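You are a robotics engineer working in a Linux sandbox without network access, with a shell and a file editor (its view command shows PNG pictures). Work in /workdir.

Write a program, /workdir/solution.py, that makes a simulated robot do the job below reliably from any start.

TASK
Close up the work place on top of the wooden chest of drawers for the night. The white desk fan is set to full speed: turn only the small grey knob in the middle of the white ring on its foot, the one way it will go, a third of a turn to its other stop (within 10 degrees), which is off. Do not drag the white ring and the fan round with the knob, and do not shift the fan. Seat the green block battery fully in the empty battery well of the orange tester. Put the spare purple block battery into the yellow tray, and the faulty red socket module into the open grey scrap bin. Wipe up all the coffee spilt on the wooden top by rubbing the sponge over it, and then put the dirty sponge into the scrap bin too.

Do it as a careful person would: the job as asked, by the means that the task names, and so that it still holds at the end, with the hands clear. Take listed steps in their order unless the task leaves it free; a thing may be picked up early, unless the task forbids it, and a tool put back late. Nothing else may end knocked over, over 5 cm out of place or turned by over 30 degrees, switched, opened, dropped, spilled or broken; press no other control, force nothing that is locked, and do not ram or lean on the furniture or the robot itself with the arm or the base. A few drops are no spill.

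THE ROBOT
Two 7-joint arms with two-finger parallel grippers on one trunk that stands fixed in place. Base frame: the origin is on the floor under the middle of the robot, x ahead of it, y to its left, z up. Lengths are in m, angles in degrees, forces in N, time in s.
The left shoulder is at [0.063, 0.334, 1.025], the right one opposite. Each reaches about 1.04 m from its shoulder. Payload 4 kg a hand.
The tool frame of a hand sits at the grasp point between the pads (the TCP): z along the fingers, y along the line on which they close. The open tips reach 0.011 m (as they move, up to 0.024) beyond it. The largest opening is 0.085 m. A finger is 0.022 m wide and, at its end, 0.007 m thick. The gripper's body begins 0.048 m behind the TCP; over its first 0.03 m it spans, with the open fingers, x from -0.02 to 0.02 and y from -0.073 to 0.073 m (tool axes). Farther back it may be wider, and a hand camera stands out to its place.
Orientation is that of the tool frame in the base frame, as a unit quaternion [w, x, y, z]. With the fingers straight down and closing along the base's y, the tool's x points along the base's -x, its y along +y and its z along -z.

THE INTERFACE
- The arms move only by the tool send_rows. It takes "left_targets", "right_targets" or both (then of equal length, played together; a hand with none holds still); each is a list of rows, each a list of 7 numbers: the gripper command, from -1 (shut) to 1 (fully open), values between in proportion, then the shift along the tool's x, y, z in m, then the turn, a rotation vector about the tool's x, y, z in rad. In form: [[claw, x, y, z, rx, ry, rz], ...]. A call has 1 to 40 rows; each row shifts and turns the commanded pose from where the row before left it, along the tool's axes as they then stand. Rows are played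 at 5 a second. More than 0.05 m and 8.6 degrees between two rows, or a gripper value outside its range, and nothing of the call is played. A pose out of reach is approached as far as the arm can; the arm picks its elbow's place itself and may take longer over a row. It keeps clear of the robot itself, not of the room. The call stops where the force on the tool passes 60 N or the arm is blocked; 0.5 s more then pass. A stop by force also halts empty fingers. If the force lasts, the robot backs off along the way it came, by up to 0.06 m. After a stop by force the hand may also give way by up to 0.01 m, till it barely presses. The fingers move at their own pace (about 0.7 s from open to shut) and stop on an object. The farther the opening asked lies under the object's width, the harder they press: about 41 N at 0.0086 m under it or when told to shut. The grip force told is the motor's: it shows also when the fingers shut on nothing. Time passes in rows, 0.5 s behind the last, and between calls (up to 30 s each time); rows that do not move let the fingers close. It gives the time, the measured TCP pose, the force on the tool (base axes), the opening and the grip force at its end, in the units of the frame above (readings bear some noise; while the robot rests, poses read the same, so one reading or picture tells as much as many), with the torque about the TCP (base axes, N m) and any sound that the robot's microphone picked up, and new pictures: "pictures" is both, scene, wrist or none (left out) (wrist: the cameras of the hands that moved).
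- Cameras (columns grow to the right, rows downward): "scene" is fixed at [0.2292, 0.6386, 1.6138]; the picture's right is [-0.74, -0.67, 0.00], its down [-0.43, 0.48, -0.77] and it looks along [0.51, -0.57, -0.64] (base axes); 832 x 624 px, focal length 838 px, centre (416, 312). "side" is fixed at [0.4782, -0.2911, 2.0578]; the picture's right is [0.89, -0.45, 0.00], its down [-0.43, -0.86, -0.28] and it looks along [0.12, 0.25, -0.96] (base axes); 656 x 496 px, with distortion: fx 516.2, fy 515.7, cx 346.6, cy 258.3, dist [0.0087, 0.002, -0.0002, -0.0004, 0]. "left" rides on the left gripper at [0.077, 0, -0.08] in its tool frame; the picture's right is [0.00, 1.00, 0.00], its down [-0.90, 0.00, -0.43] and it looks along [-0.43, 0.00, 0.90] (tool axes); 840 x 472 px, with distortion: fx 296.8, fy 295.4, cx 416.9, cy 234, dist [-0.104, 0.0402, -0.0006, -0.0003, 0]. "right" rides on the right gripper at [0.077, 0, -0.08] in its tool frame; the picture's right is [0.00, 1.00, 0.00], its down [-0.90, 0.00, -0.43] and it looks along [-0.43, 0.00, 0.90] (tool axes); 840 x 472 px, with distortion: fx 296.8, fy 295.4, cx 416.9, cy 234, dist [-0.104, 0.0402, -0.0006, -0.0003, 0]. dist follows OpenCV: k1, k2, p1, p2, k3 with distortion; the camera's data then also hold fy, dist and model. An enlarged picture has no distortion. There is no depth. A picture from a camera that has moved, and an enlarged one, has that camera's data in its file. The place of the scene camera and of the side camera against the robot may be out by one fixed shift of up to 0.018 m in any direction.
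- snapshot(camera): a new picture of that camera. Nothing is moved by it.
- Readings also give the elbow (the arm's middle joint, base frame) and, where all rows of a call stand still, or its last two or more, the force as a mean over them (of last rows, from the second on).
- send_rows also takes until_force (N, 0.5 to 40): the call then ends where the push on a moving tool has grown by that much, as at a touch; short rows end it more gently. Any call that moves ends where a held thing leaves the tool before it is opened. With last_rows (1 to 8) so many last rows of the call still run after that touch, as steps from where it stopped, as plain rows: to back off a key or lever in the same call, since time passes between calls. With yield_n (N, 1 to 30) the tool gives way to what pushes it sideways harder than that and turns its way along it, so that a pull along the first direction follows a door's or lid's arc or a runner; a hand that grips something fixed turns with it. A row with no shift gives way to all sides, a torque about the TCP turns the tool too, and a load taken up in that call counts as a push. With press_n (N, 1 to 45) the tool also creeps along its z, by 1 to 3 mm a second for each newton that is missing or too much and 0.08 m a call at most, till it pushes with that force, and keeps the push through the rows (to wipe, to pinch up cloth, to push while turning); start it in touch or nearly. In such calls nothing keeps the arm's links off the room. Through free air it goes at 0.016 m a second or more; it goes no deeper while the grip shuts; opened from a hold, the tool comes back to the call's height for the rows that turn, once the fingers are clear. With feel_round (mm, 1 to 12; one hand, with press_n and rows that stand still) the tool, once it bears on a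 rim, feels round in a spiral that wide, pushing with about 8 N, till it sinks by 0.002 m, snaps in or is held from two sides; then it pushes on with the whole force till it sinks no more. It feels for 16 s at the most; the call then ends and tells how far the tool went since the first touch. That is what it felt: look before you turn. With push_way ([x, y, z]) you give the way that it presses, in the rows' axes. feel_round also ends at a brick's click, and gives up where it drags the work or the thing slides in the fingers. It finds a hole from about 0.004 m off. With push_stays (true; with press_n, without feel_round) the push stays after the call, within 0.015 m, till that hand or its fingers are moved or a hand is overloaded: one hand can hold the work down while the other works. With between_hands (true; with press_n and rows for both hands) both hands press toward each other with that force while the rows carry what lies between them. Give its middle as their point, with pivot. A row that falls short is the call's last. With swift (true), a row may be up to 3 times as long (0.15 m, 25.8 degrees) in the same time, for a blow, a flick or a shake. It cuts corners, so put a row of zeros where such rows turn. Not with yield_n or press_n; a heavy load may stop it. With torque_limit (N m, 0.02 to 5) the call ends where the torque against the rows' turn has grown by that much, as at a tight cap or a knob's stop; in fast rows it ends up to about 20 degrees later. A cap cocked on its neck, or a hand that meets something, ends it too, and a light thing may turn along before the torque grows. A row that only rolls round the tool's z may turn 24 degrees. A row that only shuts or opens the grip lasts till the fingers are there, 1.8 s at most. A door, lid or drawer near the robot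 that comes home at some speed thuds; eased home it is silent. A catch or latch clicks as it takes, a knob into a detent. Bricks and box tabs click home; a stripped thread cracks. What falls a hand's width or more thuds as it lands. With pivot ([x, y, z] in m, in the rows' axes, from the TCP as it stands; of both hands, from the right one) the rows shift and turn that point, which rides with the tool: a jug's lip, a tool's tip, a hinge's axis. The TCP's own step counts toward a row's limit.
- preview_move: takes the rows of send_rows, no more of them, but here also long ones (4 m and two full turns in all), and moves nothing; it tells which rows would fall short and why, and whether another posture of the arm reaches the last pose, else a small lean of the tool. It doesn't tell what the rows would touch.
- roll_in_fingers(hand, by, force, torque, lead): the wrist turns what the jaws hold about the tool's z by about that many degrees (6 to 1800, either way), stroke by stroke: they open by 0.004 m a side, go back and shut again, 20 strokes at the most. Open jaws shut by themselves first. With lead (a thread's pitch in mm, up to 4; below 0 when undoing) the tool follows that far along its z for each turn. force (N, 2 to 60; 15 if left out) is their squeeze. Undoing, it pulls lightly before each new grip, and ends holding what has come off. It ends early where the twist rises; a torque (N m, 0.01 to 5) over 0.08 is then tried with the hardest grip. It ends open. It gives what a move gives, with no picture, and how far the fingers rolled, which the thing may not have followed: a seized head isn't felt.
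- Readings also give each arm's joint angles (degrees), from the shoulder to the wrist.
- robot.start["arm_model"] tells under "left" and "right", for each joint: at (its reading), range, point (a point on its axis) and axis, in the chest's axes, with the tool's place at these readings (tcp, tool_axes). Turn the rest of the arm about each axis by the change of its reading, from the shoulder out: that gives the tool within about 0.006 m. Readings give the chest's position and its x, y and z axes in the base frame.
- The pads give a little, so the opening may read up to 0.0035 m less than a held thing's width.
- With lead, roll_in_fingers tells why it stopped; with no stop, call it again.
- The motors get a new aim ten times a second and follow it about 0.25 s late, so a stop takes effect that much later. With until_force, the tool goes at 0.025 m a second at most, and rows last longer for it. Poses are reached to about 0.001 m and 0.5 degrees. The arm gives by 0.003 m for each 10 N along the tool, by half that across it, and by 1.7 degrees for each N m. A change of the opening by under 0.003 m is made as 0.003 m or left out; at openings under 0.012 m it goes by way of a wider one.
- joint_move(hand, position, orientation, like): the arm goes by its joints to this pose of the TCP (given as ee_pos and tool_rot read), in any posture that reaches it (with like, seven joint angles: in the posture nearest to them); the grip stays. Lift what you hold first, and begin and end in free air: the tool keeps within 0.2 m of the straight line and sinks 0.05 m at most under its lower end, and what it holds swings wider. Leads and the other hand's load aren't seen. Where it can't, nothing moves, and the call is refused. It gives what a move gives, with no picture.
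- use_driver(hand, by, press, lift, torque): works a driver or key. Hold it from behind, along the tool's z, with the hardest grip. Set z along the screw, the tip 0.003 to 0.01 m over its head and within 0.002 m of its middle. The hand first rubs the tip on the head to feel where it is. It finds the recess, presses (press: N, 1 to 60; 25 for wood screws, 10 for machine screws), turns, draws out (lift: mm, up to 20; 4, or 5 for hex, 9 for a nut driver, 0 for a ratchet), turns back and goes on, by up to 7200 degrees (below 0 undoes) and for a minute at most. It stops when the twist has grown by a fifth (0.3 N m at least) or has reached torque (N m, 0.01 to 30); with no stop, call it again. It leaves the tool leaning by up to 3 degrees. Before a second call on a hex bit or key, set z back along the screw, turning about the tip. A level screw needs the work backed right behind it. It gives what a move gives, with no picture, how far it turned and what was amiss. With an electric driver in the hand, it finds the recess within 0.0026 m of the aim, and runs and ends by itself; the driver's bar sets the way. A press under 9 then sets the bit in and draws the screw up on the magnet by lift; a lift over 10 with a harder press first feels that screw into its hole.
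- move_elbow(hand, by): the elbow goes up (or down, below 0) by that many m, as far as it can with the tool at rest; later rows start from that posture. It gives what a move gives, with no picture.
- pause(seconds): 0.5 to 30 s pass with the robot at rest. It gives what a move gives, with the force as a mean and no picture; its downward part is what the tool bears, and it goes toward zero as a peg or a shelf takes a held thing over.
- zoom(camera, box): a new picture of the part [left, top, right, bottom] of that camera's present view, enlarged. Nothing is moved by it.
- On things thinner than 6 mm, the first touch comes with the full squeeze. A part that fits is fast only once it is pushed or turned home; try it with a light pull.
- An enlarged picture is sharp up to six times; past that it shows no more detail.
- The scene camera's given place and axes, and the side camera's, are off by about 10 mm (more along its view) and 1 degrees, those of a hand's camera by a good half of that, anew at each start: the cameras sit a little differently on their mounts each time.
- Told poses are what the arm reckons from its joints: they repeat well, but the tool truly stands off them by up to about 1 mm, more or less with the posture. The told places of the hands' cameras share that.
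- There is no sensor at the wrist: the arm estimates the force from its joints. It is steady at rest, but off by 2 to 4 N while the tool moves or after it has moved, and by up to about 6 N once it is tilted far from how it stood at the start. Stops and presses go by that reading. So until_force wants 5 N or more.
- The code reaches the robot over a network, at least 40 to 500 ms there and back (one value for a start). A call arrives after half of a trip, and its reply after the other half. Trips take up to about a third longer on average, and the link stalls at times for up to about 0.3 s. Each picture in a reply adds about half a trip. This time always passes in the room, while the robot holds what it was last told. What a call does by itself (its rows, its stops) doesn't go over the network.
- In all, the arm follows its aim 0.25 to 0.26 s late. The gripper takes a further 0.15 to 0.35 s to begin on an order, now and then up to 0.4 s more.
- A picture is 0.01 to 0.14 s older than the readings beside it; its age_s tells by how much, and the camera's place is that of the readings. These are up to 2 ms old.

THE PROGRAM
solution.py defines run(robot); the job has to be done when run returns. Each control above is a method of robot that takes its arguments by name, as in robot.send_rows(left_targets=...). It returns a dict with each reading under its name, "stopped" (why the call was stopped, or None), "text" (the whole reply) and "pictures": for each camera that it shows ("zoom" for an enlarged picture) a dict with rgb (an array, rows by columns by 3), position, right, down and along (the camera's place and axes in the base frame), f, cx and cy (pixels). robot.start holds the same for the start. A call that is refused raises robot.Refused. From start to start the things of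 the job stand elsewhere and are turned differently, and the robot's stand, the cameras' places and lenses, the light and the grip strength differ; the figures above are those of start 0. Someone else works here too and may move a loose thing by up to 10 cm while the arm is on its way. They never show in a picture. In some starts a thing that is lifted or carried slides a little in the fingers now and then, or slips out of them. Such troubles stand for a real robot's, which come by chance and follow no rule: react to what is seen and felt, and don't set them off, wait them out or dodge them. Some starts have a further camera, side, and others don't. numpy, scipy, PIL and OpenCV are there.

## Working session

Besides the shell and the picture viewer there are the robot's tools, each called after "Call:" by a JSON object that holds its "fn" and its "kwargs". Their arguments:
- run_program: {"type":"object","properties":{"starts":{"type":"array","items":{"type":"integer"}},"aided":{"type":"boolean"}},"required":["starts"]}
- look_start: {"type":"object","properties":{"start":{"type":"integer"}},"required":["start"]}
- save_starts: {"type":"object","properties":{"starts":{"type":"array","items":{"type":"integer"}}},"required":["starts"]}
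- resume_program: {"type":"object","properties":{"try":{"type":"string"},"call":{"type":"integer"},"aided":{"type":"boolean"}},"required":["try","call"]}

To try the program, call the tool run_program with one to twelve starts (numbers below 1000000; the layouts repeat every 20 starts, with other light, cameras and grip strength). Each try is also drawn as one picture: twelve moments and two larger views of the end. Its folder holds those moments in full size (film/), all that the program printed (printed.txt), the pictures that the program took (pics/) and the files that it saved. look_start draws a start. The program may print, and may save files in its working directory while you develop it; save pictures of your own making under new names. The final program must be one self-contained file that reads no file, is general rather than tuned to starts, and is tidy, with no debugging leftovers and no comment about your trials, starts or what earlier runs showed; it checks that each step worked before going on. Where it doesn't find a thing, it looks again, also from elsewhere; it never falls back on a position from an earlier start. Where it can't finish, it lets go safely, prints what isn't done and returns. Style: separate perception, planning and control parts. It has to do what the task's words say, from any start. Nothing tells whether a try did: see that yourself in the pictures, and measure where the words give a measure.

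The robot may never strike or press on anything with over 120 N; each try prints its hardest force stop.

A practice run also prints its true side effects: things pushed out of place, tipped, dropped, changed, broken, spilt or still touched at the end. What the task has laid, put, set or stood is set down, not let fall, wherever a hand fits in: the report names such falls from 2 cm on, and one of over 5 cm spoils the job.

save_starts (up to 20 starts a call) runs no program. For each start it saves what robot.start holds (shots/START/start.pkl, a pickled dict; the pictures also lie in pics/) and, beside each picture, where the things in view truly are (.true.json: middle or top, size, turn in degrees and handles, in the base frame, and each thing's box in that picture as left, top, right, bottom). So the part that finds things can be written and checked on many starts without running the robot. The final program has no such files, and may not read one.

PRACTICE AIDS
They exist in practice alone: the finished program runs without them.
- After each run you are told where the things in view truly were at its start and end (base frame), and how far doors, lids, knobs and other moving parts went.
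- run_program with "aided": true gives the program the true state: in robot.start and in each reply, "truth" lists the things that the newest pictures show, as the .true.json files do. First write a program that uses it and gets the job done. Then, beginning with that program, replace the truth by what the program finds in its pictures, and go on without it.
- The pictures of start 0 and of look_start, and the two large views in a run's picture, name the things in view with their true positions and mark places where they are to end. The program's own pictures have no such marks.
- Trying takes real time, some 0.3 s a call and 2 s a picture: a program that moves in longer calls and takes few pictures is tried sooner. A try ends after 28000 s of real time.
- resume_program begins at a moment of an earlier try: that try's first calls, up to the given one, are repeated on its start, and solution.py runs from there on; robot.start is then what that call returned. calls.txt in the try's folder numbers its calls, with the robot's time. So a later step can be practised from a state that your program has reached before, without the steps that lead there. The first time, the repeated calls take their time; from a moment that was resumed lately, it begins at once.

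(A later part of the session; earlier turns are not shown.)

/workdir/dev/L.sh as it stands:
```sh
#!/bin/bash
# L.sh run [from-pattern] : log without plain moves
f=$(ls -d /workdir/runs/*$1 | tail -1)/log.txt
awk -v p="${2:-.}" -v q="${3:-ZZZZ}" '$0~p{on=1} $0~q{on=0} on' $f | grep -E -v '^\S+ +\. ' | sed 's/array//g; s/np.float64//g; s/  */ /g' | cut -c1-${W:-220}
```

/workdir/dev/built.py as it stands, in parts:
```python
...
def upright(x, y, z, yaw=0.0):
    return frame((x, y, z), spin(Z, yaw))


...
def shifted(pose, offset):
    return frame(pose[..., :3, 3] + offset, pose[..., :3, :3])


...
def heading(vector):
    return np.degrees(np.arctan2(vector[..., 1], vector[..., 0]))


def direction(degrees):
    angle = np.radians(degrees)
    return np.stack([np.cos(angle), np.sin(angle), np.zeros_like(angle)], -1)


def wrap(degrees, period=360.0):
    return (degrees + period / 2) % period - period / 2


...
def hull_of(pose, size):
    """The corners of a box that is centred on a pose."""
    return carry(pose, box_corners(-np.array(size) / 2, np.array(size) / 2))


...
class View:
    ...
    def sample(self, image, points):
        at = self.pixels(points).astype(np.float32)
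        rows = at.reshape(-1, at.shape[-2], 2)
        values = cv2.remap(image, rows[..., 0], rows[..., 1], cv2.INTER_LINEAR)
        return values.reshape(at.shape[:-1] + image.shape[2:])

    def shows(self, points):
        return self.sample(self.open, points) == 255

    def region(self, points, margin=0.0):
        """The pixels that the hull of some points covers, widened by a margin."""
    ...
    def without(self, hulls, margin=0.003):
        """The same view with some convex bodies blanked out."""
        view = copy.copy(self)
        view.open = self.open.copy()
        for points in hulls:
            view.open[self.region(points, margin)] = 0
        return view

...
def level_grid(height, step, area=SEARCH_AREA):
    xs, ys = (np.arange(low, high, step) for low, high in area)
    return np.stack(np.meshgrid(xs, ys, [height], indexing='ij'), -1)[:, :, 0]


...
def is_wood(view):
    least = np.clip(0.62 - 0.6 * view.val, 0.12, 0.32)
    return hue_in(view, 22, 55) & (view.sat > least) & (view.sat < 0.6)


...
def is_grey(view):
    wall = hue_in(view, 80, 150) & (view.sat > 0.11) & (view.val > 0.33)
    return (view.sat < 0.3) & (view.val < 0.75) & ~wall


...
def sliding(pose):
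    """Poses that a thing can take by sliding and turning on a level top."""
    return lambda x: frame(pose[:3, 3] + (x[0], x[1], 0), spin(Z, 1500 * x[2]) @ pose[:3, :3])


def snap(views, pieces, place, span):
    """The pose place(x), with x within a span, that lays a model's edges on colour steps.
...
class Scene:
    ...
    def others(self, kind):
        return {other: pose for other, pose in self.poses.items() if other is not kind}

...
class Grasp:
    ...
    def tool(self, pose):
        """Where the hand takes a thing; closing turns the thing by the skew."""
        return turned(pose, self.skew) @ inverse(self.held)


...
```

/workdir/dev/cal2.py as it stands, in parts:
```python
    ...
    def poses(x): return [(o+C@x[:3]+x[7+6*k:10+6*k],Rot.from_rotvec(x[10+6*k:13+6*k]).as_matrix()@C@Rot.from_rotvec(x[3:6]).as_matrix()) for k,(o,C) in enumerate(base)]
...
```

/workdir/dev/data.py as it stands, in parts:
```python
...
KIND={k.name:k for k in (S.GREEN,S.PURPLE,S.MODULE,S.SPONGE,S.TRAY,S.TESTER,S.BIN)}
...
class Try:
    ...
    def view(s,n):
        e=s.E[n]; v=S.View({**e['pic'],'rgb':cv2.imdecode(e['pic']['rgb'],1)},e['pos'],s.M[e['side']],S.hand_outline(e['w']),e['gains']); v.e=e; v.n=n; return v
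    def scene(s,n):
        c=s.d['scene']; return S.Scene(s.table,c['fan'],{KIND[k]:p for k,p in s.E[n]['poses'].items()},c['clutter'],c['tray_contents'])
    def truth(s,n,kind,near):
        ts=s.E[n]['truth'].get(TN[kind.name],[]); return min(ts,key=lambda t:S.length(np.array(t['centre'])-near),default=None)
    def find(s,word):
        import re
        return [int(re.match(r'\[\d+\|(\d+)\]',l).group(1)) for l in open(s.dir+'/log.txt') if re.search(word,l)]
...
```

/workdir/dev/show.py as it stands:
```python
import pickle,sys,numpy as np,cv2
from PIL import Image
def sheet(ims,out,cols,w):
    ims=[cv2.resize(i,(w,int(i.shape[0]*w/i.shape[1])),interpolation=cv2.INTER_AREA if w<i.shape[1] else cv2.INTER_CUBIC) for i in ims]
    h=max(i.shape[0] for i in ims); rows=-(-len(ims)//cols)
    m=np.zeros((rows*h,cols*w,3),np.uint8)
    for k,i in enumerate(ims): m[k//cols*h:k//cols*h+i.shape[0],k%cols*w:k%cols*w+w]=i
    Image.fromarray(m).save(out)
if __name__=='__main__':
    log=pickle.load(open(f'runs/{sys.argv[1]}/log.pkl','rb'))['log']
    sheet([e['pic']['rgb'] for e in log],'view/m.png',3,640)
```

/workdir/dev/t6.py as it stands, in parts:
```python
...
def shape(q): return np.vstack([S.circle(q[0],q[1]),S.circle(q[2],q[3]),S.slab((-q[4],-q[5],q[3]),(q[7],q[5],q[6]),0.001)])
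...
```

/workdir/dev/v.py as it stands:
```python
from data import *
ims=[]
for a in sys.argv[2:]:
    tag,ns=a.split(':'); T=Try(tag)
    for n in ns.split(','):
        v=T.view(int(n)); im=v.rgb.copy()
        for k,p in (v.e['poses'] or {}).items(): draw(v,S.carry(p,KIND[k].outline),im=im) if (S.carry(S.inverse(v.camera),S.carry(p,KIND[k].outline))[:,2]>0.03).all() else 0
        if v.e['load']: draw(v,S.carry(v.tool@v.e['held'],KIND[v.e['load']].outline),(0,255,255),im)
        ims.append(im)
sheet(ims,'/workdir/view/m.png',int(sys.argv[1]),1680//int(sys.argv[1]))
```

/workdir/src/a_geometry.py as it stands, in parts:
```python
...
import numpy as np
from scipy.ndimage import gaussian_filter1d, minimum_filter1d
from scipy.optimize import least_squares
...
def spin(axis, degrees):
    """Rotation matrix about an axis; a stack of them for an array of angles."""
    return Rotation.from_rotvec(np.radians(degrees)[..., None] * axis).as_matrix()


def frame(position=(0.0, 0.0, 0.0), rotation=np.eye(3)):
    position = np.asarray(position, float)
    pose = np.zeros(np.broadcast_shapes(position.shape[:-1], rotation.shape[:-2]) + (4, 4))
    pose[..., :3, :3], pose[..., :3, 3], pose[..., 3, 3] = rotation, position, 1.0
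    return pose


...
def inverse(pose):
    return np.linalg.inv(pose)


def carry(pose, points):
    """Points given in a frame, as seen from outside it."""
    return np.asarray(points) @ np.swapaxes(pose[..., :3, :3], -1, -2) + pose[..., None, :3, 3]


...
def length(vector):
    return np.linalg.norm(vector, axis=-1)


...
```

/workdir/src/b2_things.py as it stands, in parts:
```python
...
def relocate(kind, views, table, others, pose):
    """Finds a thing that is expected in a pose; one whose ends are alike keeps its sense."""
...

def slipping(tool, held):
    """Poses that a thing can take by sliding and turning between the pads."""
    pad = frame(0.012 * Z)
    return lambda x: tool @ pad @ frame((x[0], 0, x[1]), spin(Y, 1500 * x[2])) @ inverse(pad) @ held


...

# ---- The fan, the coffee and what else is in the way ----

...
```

```bash
cd /workdir; for s in 121 122 123 124; do dev/L.sh $s scrap_mod wipe | grep -E "plan|release|after"; done; dev/L.sh 124 wipe | grep -v seen; dev/L.sh 122 wipe | grep -v seen | head -12; python3 dev/v.py 3 120:66 123:65,143,150,157,139 
```

```text
[230|122] plan red module IntoBin left w22 p30 sk0 L38 c13 f7 at [0.932 0.073 0.88 ]
[266|137] release False (([-1.6, -0. , 0.3]), ([-0.2, 0.2, 0.2])) true {'centre': [0.934, 0.081, 0.86], 'yaw': 131.0, 'tilt': 23, 'foot_top_z': [0.847, 0.874]}
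[272|141] after {'centre': [0.936, 0.083, 0.853], 'yaw': 131.0, 'tilt': 0, 'foot_top_z': [0.844, 0.863]}
[156|71] plan red module IntoBin left w22 p45 sk0 L40 c45 f34 at [0.935 0.135 0.915]
[203|88] release False (([-0.6, 0.8, -0.9]), ([-0.2, 0. , -0. ])) true {'centre': [0.952, 0.133, 0.886], 'yaw': 61.0, 'tilt': 83, 'foot_top_z': [0.861, 0.911]}
[208|92] after {'centre': [0.949, 0.133, 0.866], 'yaw': -171.0, 'tilt': 90, 'foot_top_z': [0.844, 0.889]}
[148|85] plan red module IntoBin left w45 p60 sk0 L39 c71 f46 at [0.923 0.118 0.919]
[182|100] release False (([-1. , -1.2, 2.2]), ([-0.1, 0.4, 0.1])) true {'centre': [0.931, 0.116, 0.901], 'yaw': -91.0, 'tilt': 22, 'foot_top_z': [0.887, 0.915]}
[186|104] after {'centre': [0.923, 0.116, 0.853], 'yaw': -91.0, 'tilt': 0, 'foot_top_z': [0.844, 0.863]}
[127|67] plan red module IntoBin left w22 p30 sk0 L35 c7 f5 at [0.912 0.144 0.878]
[162|85] release False (([ 0.4, 0.5, -1. ]), ([ 0.3, -0.1, -0.1])) true {'centre': [0.924, 0.142, 0.858], 'yaw': -153.0, 'tilt': 19, 'foot_top_z': [0.846, 0.871]}
[167|89] after {'centre': [0.926, 0.138, 0.853], 'yaw': -152.0, 'tilt': 0, 'foot_top_z': [0.844, 0.863]}
[167|89] ===== wipe
[167|89] plan sponge ForWiping left w60 p12 sk0 L12 c9 f0 at [0.677 0.103 0.874]
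[186|101] strokes 6 1
[196|103] press False -0.0003165437236994917 [0.3, -0.1, 7.0]
[205|108] press False 0.00048345627630053123 [1.0, -2.4, 7.5]
[213|113] press False 0.0006834562763005092 [0.1, -0.5, 6.3]
[222|119] press False 0.0006834562763005092 [-1.5, -0.7, 6.9]
[237|125] press False 0.0008834562763004872 [-0.2, -0.5, 6.4]
[246|130] press False 0.0009834562763004762 [1.5, -1.1, 6.1]
[255|138] coffee left [(63, ([0.711, 0.176, 0.841]))] 469
[255|138] strokes 2 0
[260|140] press False 0.00048345627630053123 [0.8, -1.3, 6.9]
[268|146] press False 0.0008834562763004872 [0.7, -1.4, 5.9]
[281|154] coffee left [] 1148
[281|154] ===== scrap_sponge
[281|154] plan on IntoBin left w60 p12 sk0 L26 c23 f31 at [0.872 0.143 0.906]
[286|156] held sponge (([ 3.3, 0. , 12.3]), ([ 0. , 9.9, -0. ])) true (([-3.4, 0.7, 8.4]), 'tilt', None, 36)
[286|156] container scrap bin False (([0., 0., 0.]), ([0., 0., 0.])) ('err', ([-0.5, -1. , 1.2]), 0.1, 'tilt', 0)
[294|158] release False (([-0.2, -0. , -0.3]), ([-0.1, 0.3, 0.2])) true {'centre': [0.881, 0.14, 0.882], 'top_z': 0.923}
[299|162] after {'centre': [0.887, 0.148, 0.871], 'top_z': 0.898}
[303|163] real 1467 cpu 14
[208|92] ===== wipe
[208|92] plan sponge ForWiping left w60 p12 sk0 L12 c6 f0 at [0.656 0.093 0.874]
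[232|103] plan sponge ForWiping left w60 p12 sk0 L12 c6 f0 at [0.656 0.093 0.874]
[244|112] plan sponge ForWiping left w60 p12 sk0 L12 c6 f0 at [0.656 0.093 0.874]
[263|124] strokes 3 0
[272|126] press False 0.0013055729311605146 [-0.5, -0.4, 6.5]
[285|132] press False 0.0008055729311605697 [-1.4, -0.1, 7.3]
[296|137] press False 0.0013055729311605146 [-1.5, 1.4, 8.3]
[307|144] coffee left [] 1285
[307|144] ===== scrap_sponge
[307|144] plan on OntoTable left w60 p12 sk0 L12 c69 f0 at [0.645 0.129 0.874]
[311|146] held sponge (([ 0.4, -0. , -3.2]), ([ -0. , -13.4, -0. ])) true (([-2.1, -0. , 8.8]), 'tilt', None, 0)Traceback (most recent call last):
  File "/workdir/dev/v.py", line 6, in <module>
    v=T.view(int(n)); im=v.rgb.copy()
  File "/workdir/dev/data.py", line 34, in view
    e=s.E[n]; v=S.View({**e['pic'],'rgb':cv2.imdecode(e['pic']['rgb'],1)},e['pos'],s.M[e['side']],S.hand_outline(e['w']),e['gains']); v.e=e; v.n=n; return v
      ~~~^^^
KeyError: 66
```

```bash
cd /workdir; python3 - <<'E'
import sys; sys.path.insert(0,'dev')
from data import *
print(list(Try('120').E)); print(list(Try('123').E)); print(list(Try('124').E))
E
python3 dev/v.py 3 120:67 123:66,143,150,140,131,133 124:136,138
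```

```text
[4, 6, 8, 10, 13, 15, 19, 21, 25, 26, 47, 48, 51, 53, 55, 61, 67, 70, 72, 74, 81, 86, 91, 93, 95, 101, 107, 111, 113, 117, 119, 123, 125, 127, 130, 132, 134, 136, 138, 140, 142]
[4, 7, 9, 12, 16, 18, 21, 23, 28, 29, 46, 47, 50, 52, 54, 60, 66, 70, 72, 74, 79, 84, 89, 91, 93, 98, 103, 108, 110, 112, 130, 133, 135, 140, 143, 146, 148, 150, 153, 155, 157, 160, 162, 164, 167, 170, 173, 176, 179, 181, 184, 186]
[5, 7, 10, 12, 16, 18, 20, 23, 28, 29, 46, 47, 52, 54, 56, 61, 66, 73, 75, 77, 82, 88, 94, 96, 98, 136, 138, 151, 154, 156, 161]Traceback (most recent call last):
  File "/workdir/dev/v.py", line 6, in <module>
    v=T.view(int(n)); im=v.rgb.copy()
  File "/workdir/dev/data.py", line 34, in view
    e=s.E[n]; v=S.View({**e['pic'],'rgb':cv2.imdecode(e['pic']['rgb'],1)},e['pos'],s.M[e['side']],S.hand_outline(e['w']),e['gains']); v.e=e; v.n=n; return v
      ~~~^^^
KeyError: 131
```

View /workdir/view/m.png

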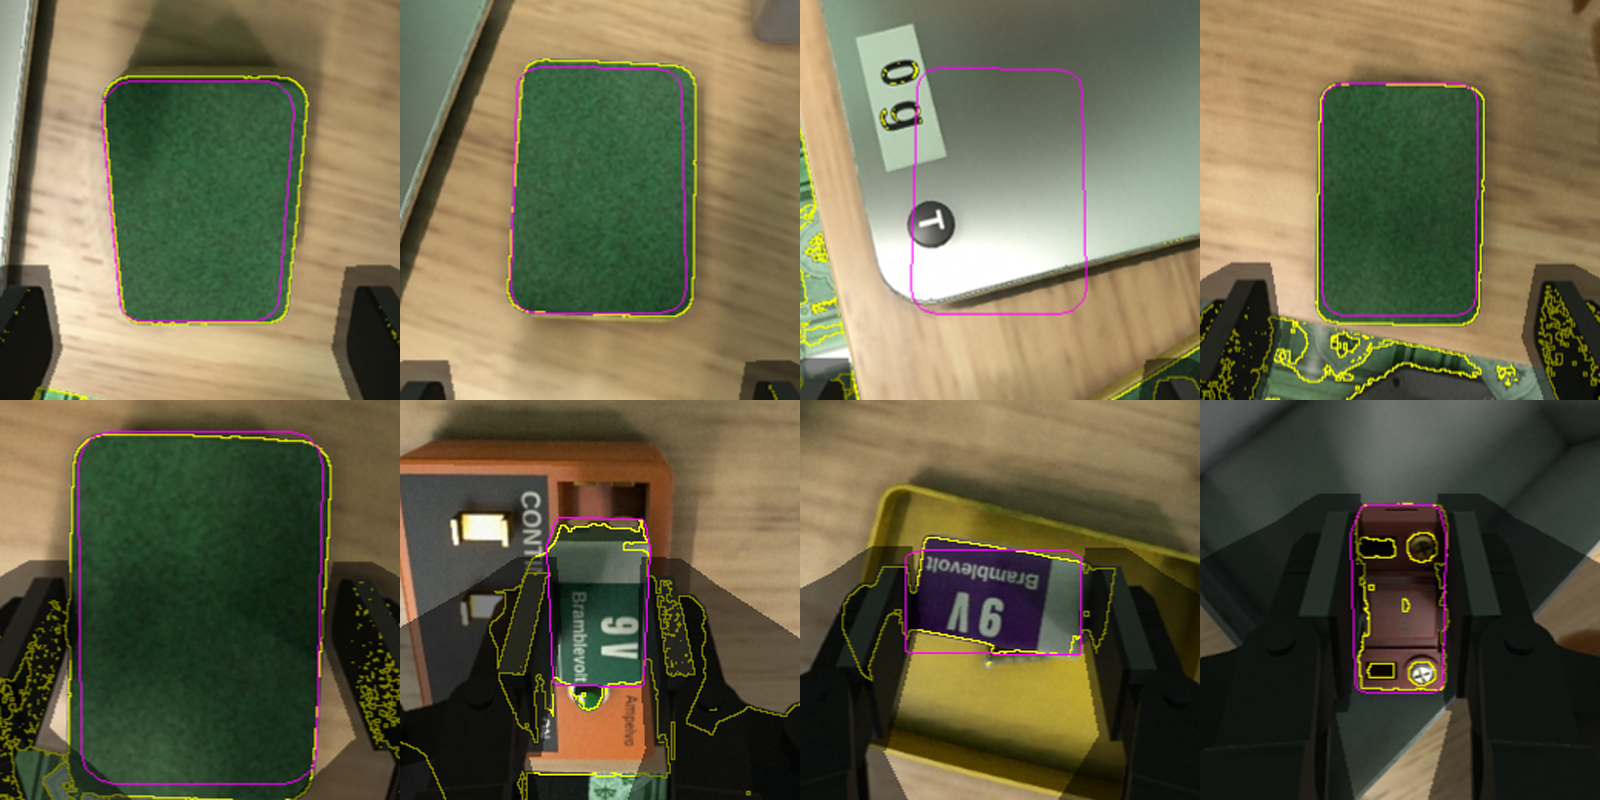

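```bash
cd /workdir; python3 dev/v.py 3 120:67 123:66,143,150,140,130,133 124:136,138 && echo ok
```

```text
ok
```

View /workdir/view/m.png

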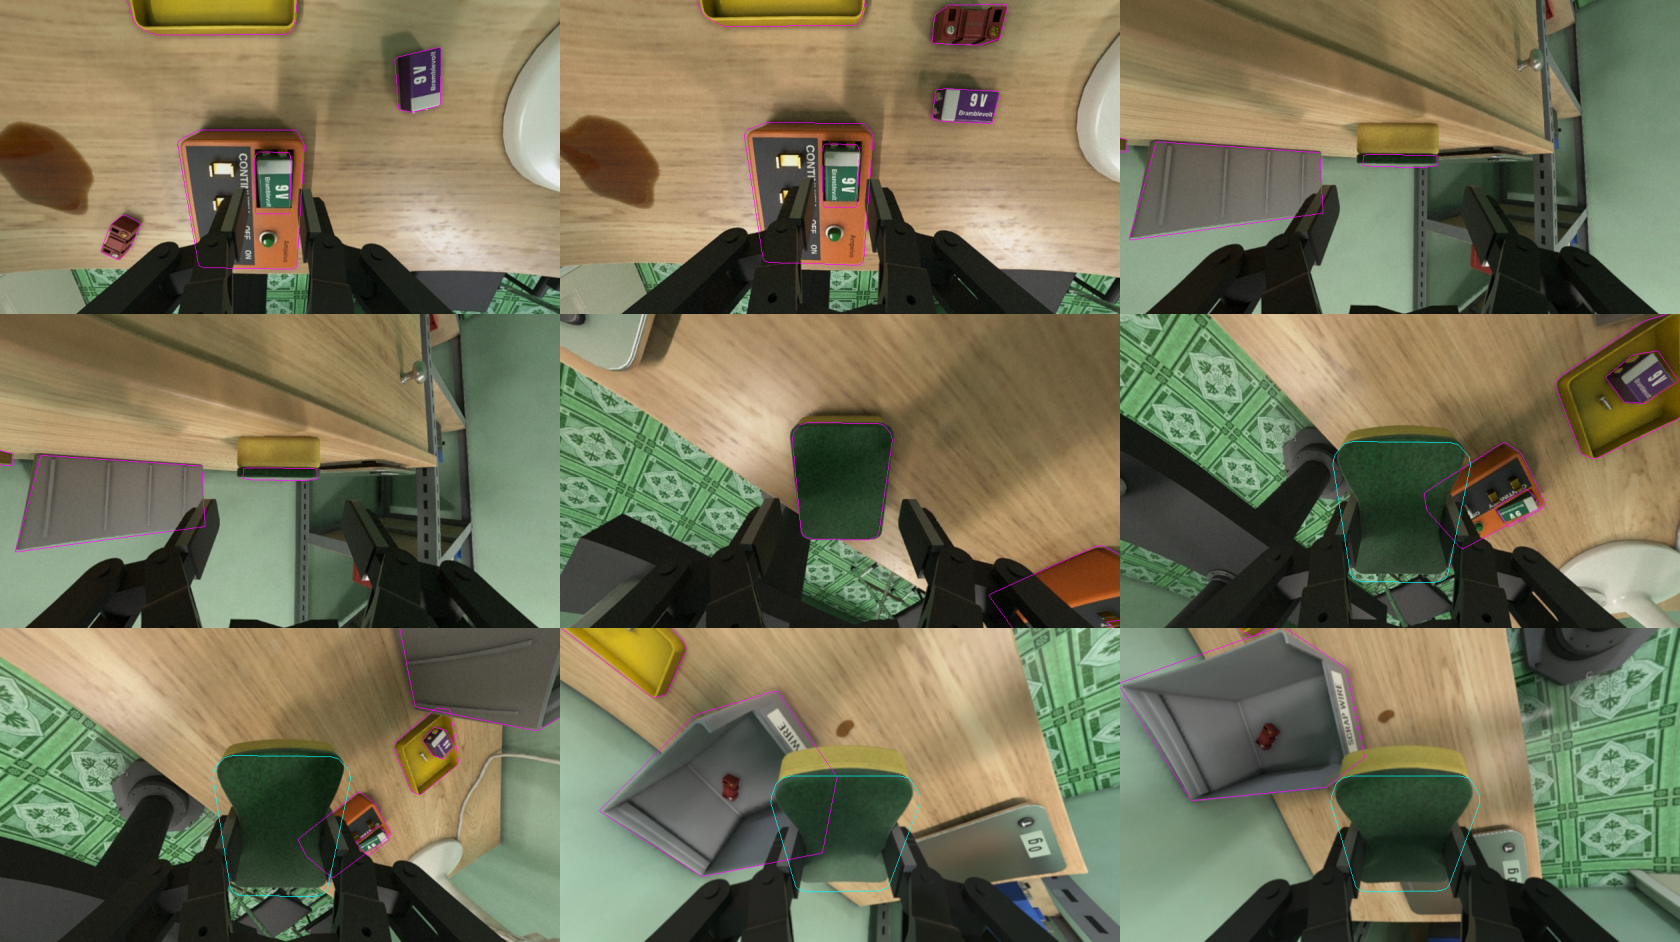

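```bash
cd /workdir; python3 - <<'E'
p='src/b2_things.py'; s=open(p).read()
a=s.index("def slipping("); b=s.index("# ---- The fan")
s=s[:a]+'''def slid(held, moves):
    """A held thing's pose after it has slid along x and z and turned between the pads."""
    pad = frame(0.012 * Z)
    return pad @ frame(moves * (1, 0, 1), spin(Y, 1500 * moves[..., 1])) @ inverse(pad) @ held


def find_held(kind, before, rested, view, held):
    """A thing's pose in the tool frame, by matching its top against a view from when it rested.

    Also gives how alike the two look, from 0 to 1.
    """
    half = np.abs(rested[:3, :3].T @ Z) @ kind.size / 2
    top = rested[:3, 3] + half * Z + carry(frame(rotation=rested[:3, :3]), level_grid(
        0.0, 0.0008, [(-side / 2, side / 2) for side in kind.size[:2]]))
    face = carry(inverse(rested), top)

    def patterns(source, poses):
        points = carry(poses, face.reshape(-1, 3))
        grey = np.log(source.sample(source.val * (1.2 - source.sat), points) + 0.05).reshape(-1, *face.shape[:2])
        return (grey - gaussian_filter(grey, (0, 4, 4))).reshape(len(poses), -1)

    shown = (before.shows(top) & view.shows(carry(view.tool @ held, face))).ravel()
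    reference = patterns(before, rested[None])[0, shown]
    best, steps = np.zeros(3), np.array(list(itertools.product(range(-4, 5), repeat=3)))
    for scale in (0.003, 0.0012, 0.0005, 0.0002):
        moves = best + scale * steps
        found = patterns(view, view.tool @ slid(held, moves))[:, shown]
        alike = found @ reference / (length(found) * length(reference) + 1e-9)
        best = moves[alike.argmax()]
    return slid(held, best), alike.max()


'''+s[b:]
open(p,'w').write(s)
p='src/a_geometry.py'; s=open(p).read()
s=s.replace("import gaussian_filter1d,","import gaussian_filter, gaussian_filter1d,")
open(p,'w').write(s)
E
cat > dev/t16.py <<'E'
from data import *
from scipy.spatial.transform import Rotation
def delta(a,b): return ((a[:3,3]-b[:3,3])*1000).round(1), np.degrees(Rotation.from_matrix(a[:3,:3]@b[:3,:3].T).as_rotvec())[1].round(1)
for tag in sys.argv[1:]:
    T=Try(tag); ns=list(T.E)
    for n in T.find('held'):
        if n not in T.E: continue
        e=T.E[n]; k=KIND[e['load']]
        if k is S.SPONGE: continue
        m=ns[ns.index(n)-1]; b=T.view(m); sc=T.scene(m); rested=S.relocate(k,[b],T.table,sc.others(k),sc.poses[k]); v=T.view(n); t0=time.time()
        h,q=S.find_held(k,b,rested,v,e['held']); p=v.tool@h; t=T.truth(n,k,p[:3,3])
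        h2,q2=S.find_held(k,b,rested,v,S.slid(e['held'],np.array([0.007,0.006,-0.005])))
        print(tag,n,k.name,*delta(h,e['held']),round(q,2),'true-found',((np.array(t['centre'])-p[:3,3])@v.tool[:3,:3]*1000).round(1),t['tilt'],round(np.degrees(np.arccos(abs(p[2,2]))),1),'| off start',*delta(h2,h),round(time.time()-t0,1))
E
python3 dev/t16.py 120 121 122 123 124 126
```

```text
120 61 green battery [-1.8  0.   1.9] -2.7 0.7 true-found [ 1.9  0.  -1.3] 1 2.5 | off start [ 0.4  0.  -0.3] 0.4 1.1
120 81 purple battery [-4.6  0.   7.3] -13.7 0.5 true-found [ 5.5  1.6 -5. ] 0 13.6 | off start [0.1 0.  0.1] 1.3 1.0
120 101 red module [-4.9  0.   3.9] -5.3 0.76 true-found [ 5.7  0.2 -2.3] 23 18.5 | off start [-0.1  0.   0.1] 0.1 0.8
121 58 green battery [0.1 0.  0. ] -18.0 0.43 true-found [-1.3  0.1  2.3] 0 17.5 | off start [ 2.6  0.  -1.1] 7.5 1.0
121 76 green battery [ 1.8  0.  -1.5] 1.9 0.88 true-found [-3.1  0.2  3.6] 1 1.7 | off start [-2.   0.   2.1] -2.4 1.0
121 94 green battery [ 0.4  0.  -0.1] 0.4 0.88 true-found [-2.5  0.5  2.3] 1 0.3 | off start [-0.6  0.   0.7] -0.6 1.0
121 116 purple battery [ 1.4  0.  -0.9] 2.2 0.91 true-found [-2.7 -0.2  3.2] 0 2.4 | off start [-0.   0.  -0.1] -0.4 1.0
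121 134 red module [-2.1  0.   1.3] -4.3 0.81 true-found [ 1.3 -0.5  0.4] 23 23.2 | off start [ 0.8  0.  -0.4] 2.5 0.7
122 65 purple battery [-0.8  0.   1.4] 1.9 0.85 true-found [1.5 0.6 1.2] 0 1.8 | off start [ 0.4  0.  -0.8] -1.0 1.0
122 85 red module [-1.6  0.   5.7] 9.2 0.72 true-found [ 1.4 -0.1 -4. ] 83 74.6 | off start [-0.1  0.   0.8] 2.1 0.7
123 60 green battery [-1.2  0.   1.7] -2.1 0.73 true-found [-0.1  0.3 -0.8] 0 2.0 | off start [-0.8  0.   0.9] -0.9 1.0
123 79 purple battery [1.7 0.  0.1] 7.8 0.94 true-found [-1.4  0.6  0.8] 1 8.0 | off start [-0.2  0.  -0. ] -1.5 0.9
123 98 red module [-0.2  0.   0. ] -3.1 0.84 true-found [-0.6 -0.   0.9] 22 24.9 | off start [-0.6  0.   0.9] 0.3 0.7
124 61 purple battery [0.5 0.  0.1] 1.5 0.93 true-found [-0.7  0.4  1. ] 0 1.7 | off start [ 0.1  0.  -0. ] 0.9 0.9
124 82 red module [ 1.6  0.  -0.5] 3.0 0.81 true-found [-1.6  0.9  1.2] 19 19.3 | off start [-3.2  0.   1.4] -12.2 0.8
126 60 green battery [ 1.6  0.  -1.5] 1.6 0.92 true-found [-2.2 -0.9  1.8] 0 1.6 | off start [ 0.2  0.  -0.2] 0.3 1.0
126 78 green battery [-6.2  0.   7.9] -7.1 0.75 true-found [ 4.3  0.3 -6.2] 0 7.2 | off start [ 4.3  0.  -4.7] 5.3 1.0
126 98 purple battery [-0.4  0.   5.3] 20.4 0.82 true-found [-0.5  0.6 -4.2] 0 20.2 | off start [0.  0.  0.1] 0.6 0.9
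126 116 red module [-1.   0.   2.4] 2.4 0.71 true-found [ 2.5 -0.  -1.4] 0 2.3 | off start [ 0.4  0.  -0.4] 0.4 0.7
126 136 red module [-4.1  0.   6.3] 0.3 0.78 true-found [ 7.7 -0.1 -7.5] 88 87.5 | off start [-0.6  0.   0.8] -0.0 0.7
```

```bash
cd /workdir; python3 - <<'E'
p='src/b2_things.py'; s=open(p).read()
a=s.index("    half = np.abs(rested"); b=s.index("    def patterns(")
s=s[:a]+'''    inside = [(0.004 - side / 2, side / 2 - 0.002) for side in kind.size[:2]]
    face = level_grid(np.sign(rested[2, 2]) * kind.size[2] / 2, 0.0007, inside)

'''+s[b:]
s=s.replace("before.shows(top)","before.shows(carry(rested, face))")
s=s.replace("source.sample(source.val * (1.2 - source.sat), points) + 0.05)","source.sample(source.colour, points).mean(axis=-1) + 10)")
s=s.replace("(0.004 - side / 2, side / 2 - 0.002) for side in kind.size[:2]]","(0.004 - side / 2, side / 2 - 0.003) for side in kind.size[:2]]")
open(p,'w').write(s)
E
python3 dev/t16.py 120 121 123 126 | grep battery; python3 - <<'E'
import sys; sys.path.insert(0,'/workdir/dev')
from data import *
ims=[]
for tag,ns in (('120',(55,61)),('121',(52,58)),('126',(72,78))):
    T=Try(tag); L=list(T.E)
    for n in (L[L.index(ns[1])-1],ns[1]): ims.append(T.view(n).rgb[210:390,340:500])
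sheet(ims,'/workdir/view/m.png',6,280)
E
```

```text
120 61 green battery [-6.4  0.   6.6] -6.0 0.85 true-found [ 6.5  0.  -6. ] 1 5.8 | off start [-0.6  0.   0.5] -0.9 0.9
120 81 purple battery [-4.7  0.   7.3] -12.7 0.47 true-found [ 5.6  1.6 -4.9] 0 12.7 | off start [-0.7  0.   0.4] -1.8 0.9
121 58 green battery [ 2.   0.  -1.3] 1.2 0.55 true-found [-3.1  0.1  3.6] 0 1.7 | off start [ 0.1  0.  -0.2] -0.3 0.9
121 76 green battery [ 2.3  0.  -2. ] 1.9 0.95 true-found [-3.6  0.2  4.1] 1 1.7 | off start [-3.4  0.   3.3] -3.7 1.0
121 94 green battery [ 2.5  0.  -2.2] 2.0 0.94 true-found [-4.6  0.5  4.5] 1 1.7 | off start [-3.5  0.   3.7] -3.0 0.9
121 116 purple battery [ 2.3  0.  -1. ] 6.4 0.95 true-found [-3.6 -0.2  3.4] 0 6.6 | off start [-0.3  0.   0.2] -0.7 0.9
123 60 green battery [-0.1  0.   0.5] -0.4 0.86 true-found [-1.2  0.3  0.5] 0 0.3 | off start [ 0.3  0.  -0.3] 0.2 0.9
123 79 purple battery [ 1.4  0.  -0. ] 5.7 0.97 true-found [-1.1  0.6  0.9] 1 5.9 | off start [-0.2  0.   0. ] -1.2 0.9
126 60 green battery [ 1.4  0.  -1.3] 1.3 0.97 true-found [-2.  -0.9  1.6] 0 1.3 | off start [ 0.1  0.  -0. ] 0.2 0.9
126 78 green battery [-0.3  0.   1.5] 0.4 0.92 true-found [-1.6  0.3  0.2] 0 0.3 | off start [ 1.2  0.  -1.3] 1.2 0.9
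126 98 purple battery [-0.3  0.  -0.2] -1.8 0.94 true-found [-0.5  0.6  1.3] 0 2.0 | off start [ 0.  0. -0.] 0.1 0.9
```

View /workdir/view/m.png

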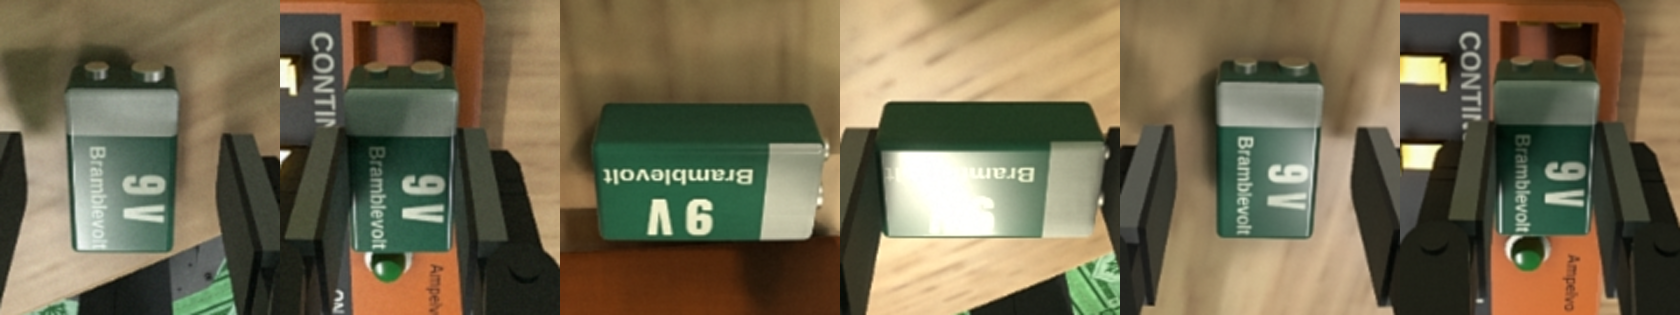

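```bash
cd /workdir; cat > dev/t17.py <<'E'
from data import *
rng=np.random.default_rng(0)
for tag in sys.argv[1:]:
    T=Try(tag)
    for n in T.find('container (scrap|tester)'):
        if n not in T.E: continue
        e=T.E[n]; v=T.view(n); ld=KIND[e['load']]; v=v.without([S.hull_of(v.tool@e['held'],ld.size)],0.004); sc=T.scene(n)
        k=S.TESTER if ld is S.GREEN else S.BIN
        t=T.truth(n,k,sc.poses[k][:3,3]); P=S.upright(*t['centre'][:2],sc.poses[k][2,3],t['yaw'])
        E,span=(np.vstack([S.WELL_RIM,S.PANEL_RIM]),(0.003,0.003,0.002)) if k is S.TESTER else (S.BIN_RIM,(0.006,0.006,0.002))
        p,q=S.snap([v],E,S.sliding(sc.poses[k]),span)
        bad=[S.snap([v],E,S.sliding(S.shifted(P,S.direction(np.array(a))*d)),span)[1] for a in range(0,360,60) for d in (0.015,0.04)]
        print(tag,n,k.name,ld.name,((p-P)[:2,3]*1000).round(1),round(S.wrap(S.heading(p[:,0])-t['yaw']),1),round(q,2),np.sort(bad).round(2)[-4:], v.shows(S.carry(P,E)).mean().round(2))
E
python3 dev/t17.py 120 121 122 123 124 126
```

```text
120 61 tester green battery [ 1. -0.] 0.1 0.0 [0.34 0.52 0.56 0.62] 0.34
120 101 scrap bin red module [ 0.1 -0.1] -0.2 0.74 [0.42 0.46 0.54 0.78] 0.88
121 76 tester green battery [1.1 0.5] 0.2 0.0 [0.27 0.31 0.5  0.56] 0.31
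121 94 tester green battery [1.1 0.5] 0.2 0.0 [0.31 0.48 0.6  0.64] 0.31
121 134 scrap bin red module [ 1.1 -0.6] 0.2 0.69 [0.41 0.42 0.51 0.62] 0.6
121 183 scrap bin sponge [ 1.2 -2. ] 0.2 0.92 [0.58 0.58 0.67 0.89] 0.57
122 85 scrap bin red module [-0.4 -1.2] -0.6 0.79 [0.39 0.5  0.6  0.63] 0.75
123 60 tester green battery [0.7 0.2] -0.0 0.0 [0.28 0.3  0.45 0.52] 0.32
123 98 scrap bin red module [-0.8  1. ] -0.2 0.78 [0.44 0.58 0.62 0.77] 0.68
124 82 scrap bin red module [-1. -1.] -0.2 0.59 [0.4  0.43 0.47 0.58] 0.89
124 156 scrap bin sponge [-0.7 -0.9] 0.3 0.63 [0.42 0.43 0.48 0.71] 0.72
126 78 tester green battery [0.7 0.5] 0.2 0.0 [0.24 0.37 0.49 0.49] 0.31
126 136 scrap bin red module [-0.9  0.9] -0.2 0.64 [0.41 0.45 0.76 0.8 ] 0.79
```

```bash
cd /workdir; cat > dev/t17.py <<'E'
from data import *
for tag in sys.argv[1:]:
    T=Try(tag)
    for n in T.find('container '):
        if n not in T.E: continue
        e=T.E[n]; v=T.view(n); ld=KIND[e['load']]; v=v.without([S.hull_of(v.tool@e['held'],ld.size)],0.004); sc=T.scene(n)
        k={S.GREEN:S.TESTER,S.PURPLE:S.TRAY}.get(ld,S.BIN); P=sc.poses[k]
        def sh(P):
            r=v.region(S.carry(P,k.outline*0.96))&(v.open>0)
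            other=S.is_wood(v) if k is not S.BIN else ~S.is_grey(v)
            return other[r].mean()
        print(tag,n,k.name,ld.name,round(sh(P),3),*[np.array([sh(S.shifted(P,S.direction(np.array(a))*d)) for a in range(0,360,60)]).round(2) for d in (0.015,0.04)])
E
python3 dev/t17.py 120 121 122 123 124 126
```

```text
120 61 tester green battery 0.071 [0.3  0.33 0.27 0.15 0.23 0.28] [0.57 0.63 0.54 0.13 0.49 0.66]
120 81 tray purple battery 0.047 [0.42 0.32 0.23 0.27 0.18 0.3 ] [0.79 0.68 0.46 0.37 0.3  0.65]
120 101 scrap bin red module 0.027 [0.1  0.13 0.08 0.09 0.04 0.03] [0.2  0.29 0.18 0.18 0.17 0.14]
121 76 tester green battery 0.072 [0.31 0.32 0.24 0.12 0.21 0.28] [0.59 0.55 0.4  0.08 0.46 0.67]
121 94 tester green battery 0.068 [0.3  0.31 0.23 0.12 0.2  0.27] [0.57 0.54 0.39 0.09 0.46 0.66]
121 116 tray purple battery 0.107 [0.34 0.35 0.33 0.25 0.28 0.31] [0.61 0.55 0.58 0.48 0.55 0.61]
121 134 scrap bin red module 0.111 [0.17 0.18 0.14 0.13 0.19 0.23] [0.31 0.32 0.2  0.27 0.42 0.4 ]
121 183 scrap bin sponge 0.139 [0.17 0.24 0.24 0.22 0.13 0.12] [0.27 0.44 0.51 0.47 0.26 0.14]
122 65 tray purple battery 0.003 [0.38 0.37 0.28 0.03 0.03 0.23] [0.7  0.53 0.5  0.06 0.08 0.84]
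122 85 scrap bin red module 0.064 [0.08 0.06 0.08 0.13 0.12 0.09] [0.09 0.08 0.23 0.32 0.3  0.17]
123 60 tester green battery 0.066 [0.31 0.33 0.26 0.15 0.22 0.28] [0.59 0.63 0.55 0.11 0.48 0.66]
123 79 tray purple battery 0.034 [0.41 0.3  0.19 0.22 0.14 0.27] [0.8  0.59 0.39 0.29 0.26 0.64]
123 98 scrap bin red module 0.114 [0.15 0.18 0.19 0.13 0.09 0.09] [0.24 0.31 0.35 0.23 0.16 0.17]
124 61 tray purple battery 0.0 [0.3  0.25 0.14 0.15 0.19 0.28] [0.53 0.54 0.48 1.   0.73 0.61]
124 82 scrap bin red module 0.025 [0.03 0.13 0.15 0.06 0.08 0.06] [0.11 0.34 0.42 0.12 0.15 0.18]
124 156 scrap bin sponge 0.056 [0.05 0.18 0.2  0.1  0.12 0.09] [0.16 0.37 0.46 0.22 0.32 0.28]
126 78 tester green battery 0.068 [0.29 0.33 0.27 0.14 0.21 0.26] [0.56 0.63 0.56 0.1  0.49 0.63]
126 98 tray purple battery 0.0 [0.31 0.29 0.21 0.26 0.21 0.28] [0.55 0.58 0.57 0.79 0.79 0.65]
126 136 scrap bin red module 0.071 [0.1  0.12 0.13 0.11 0.07 0.06] [0.2  0.24 0.25 0.22 0.22 0.18]
```

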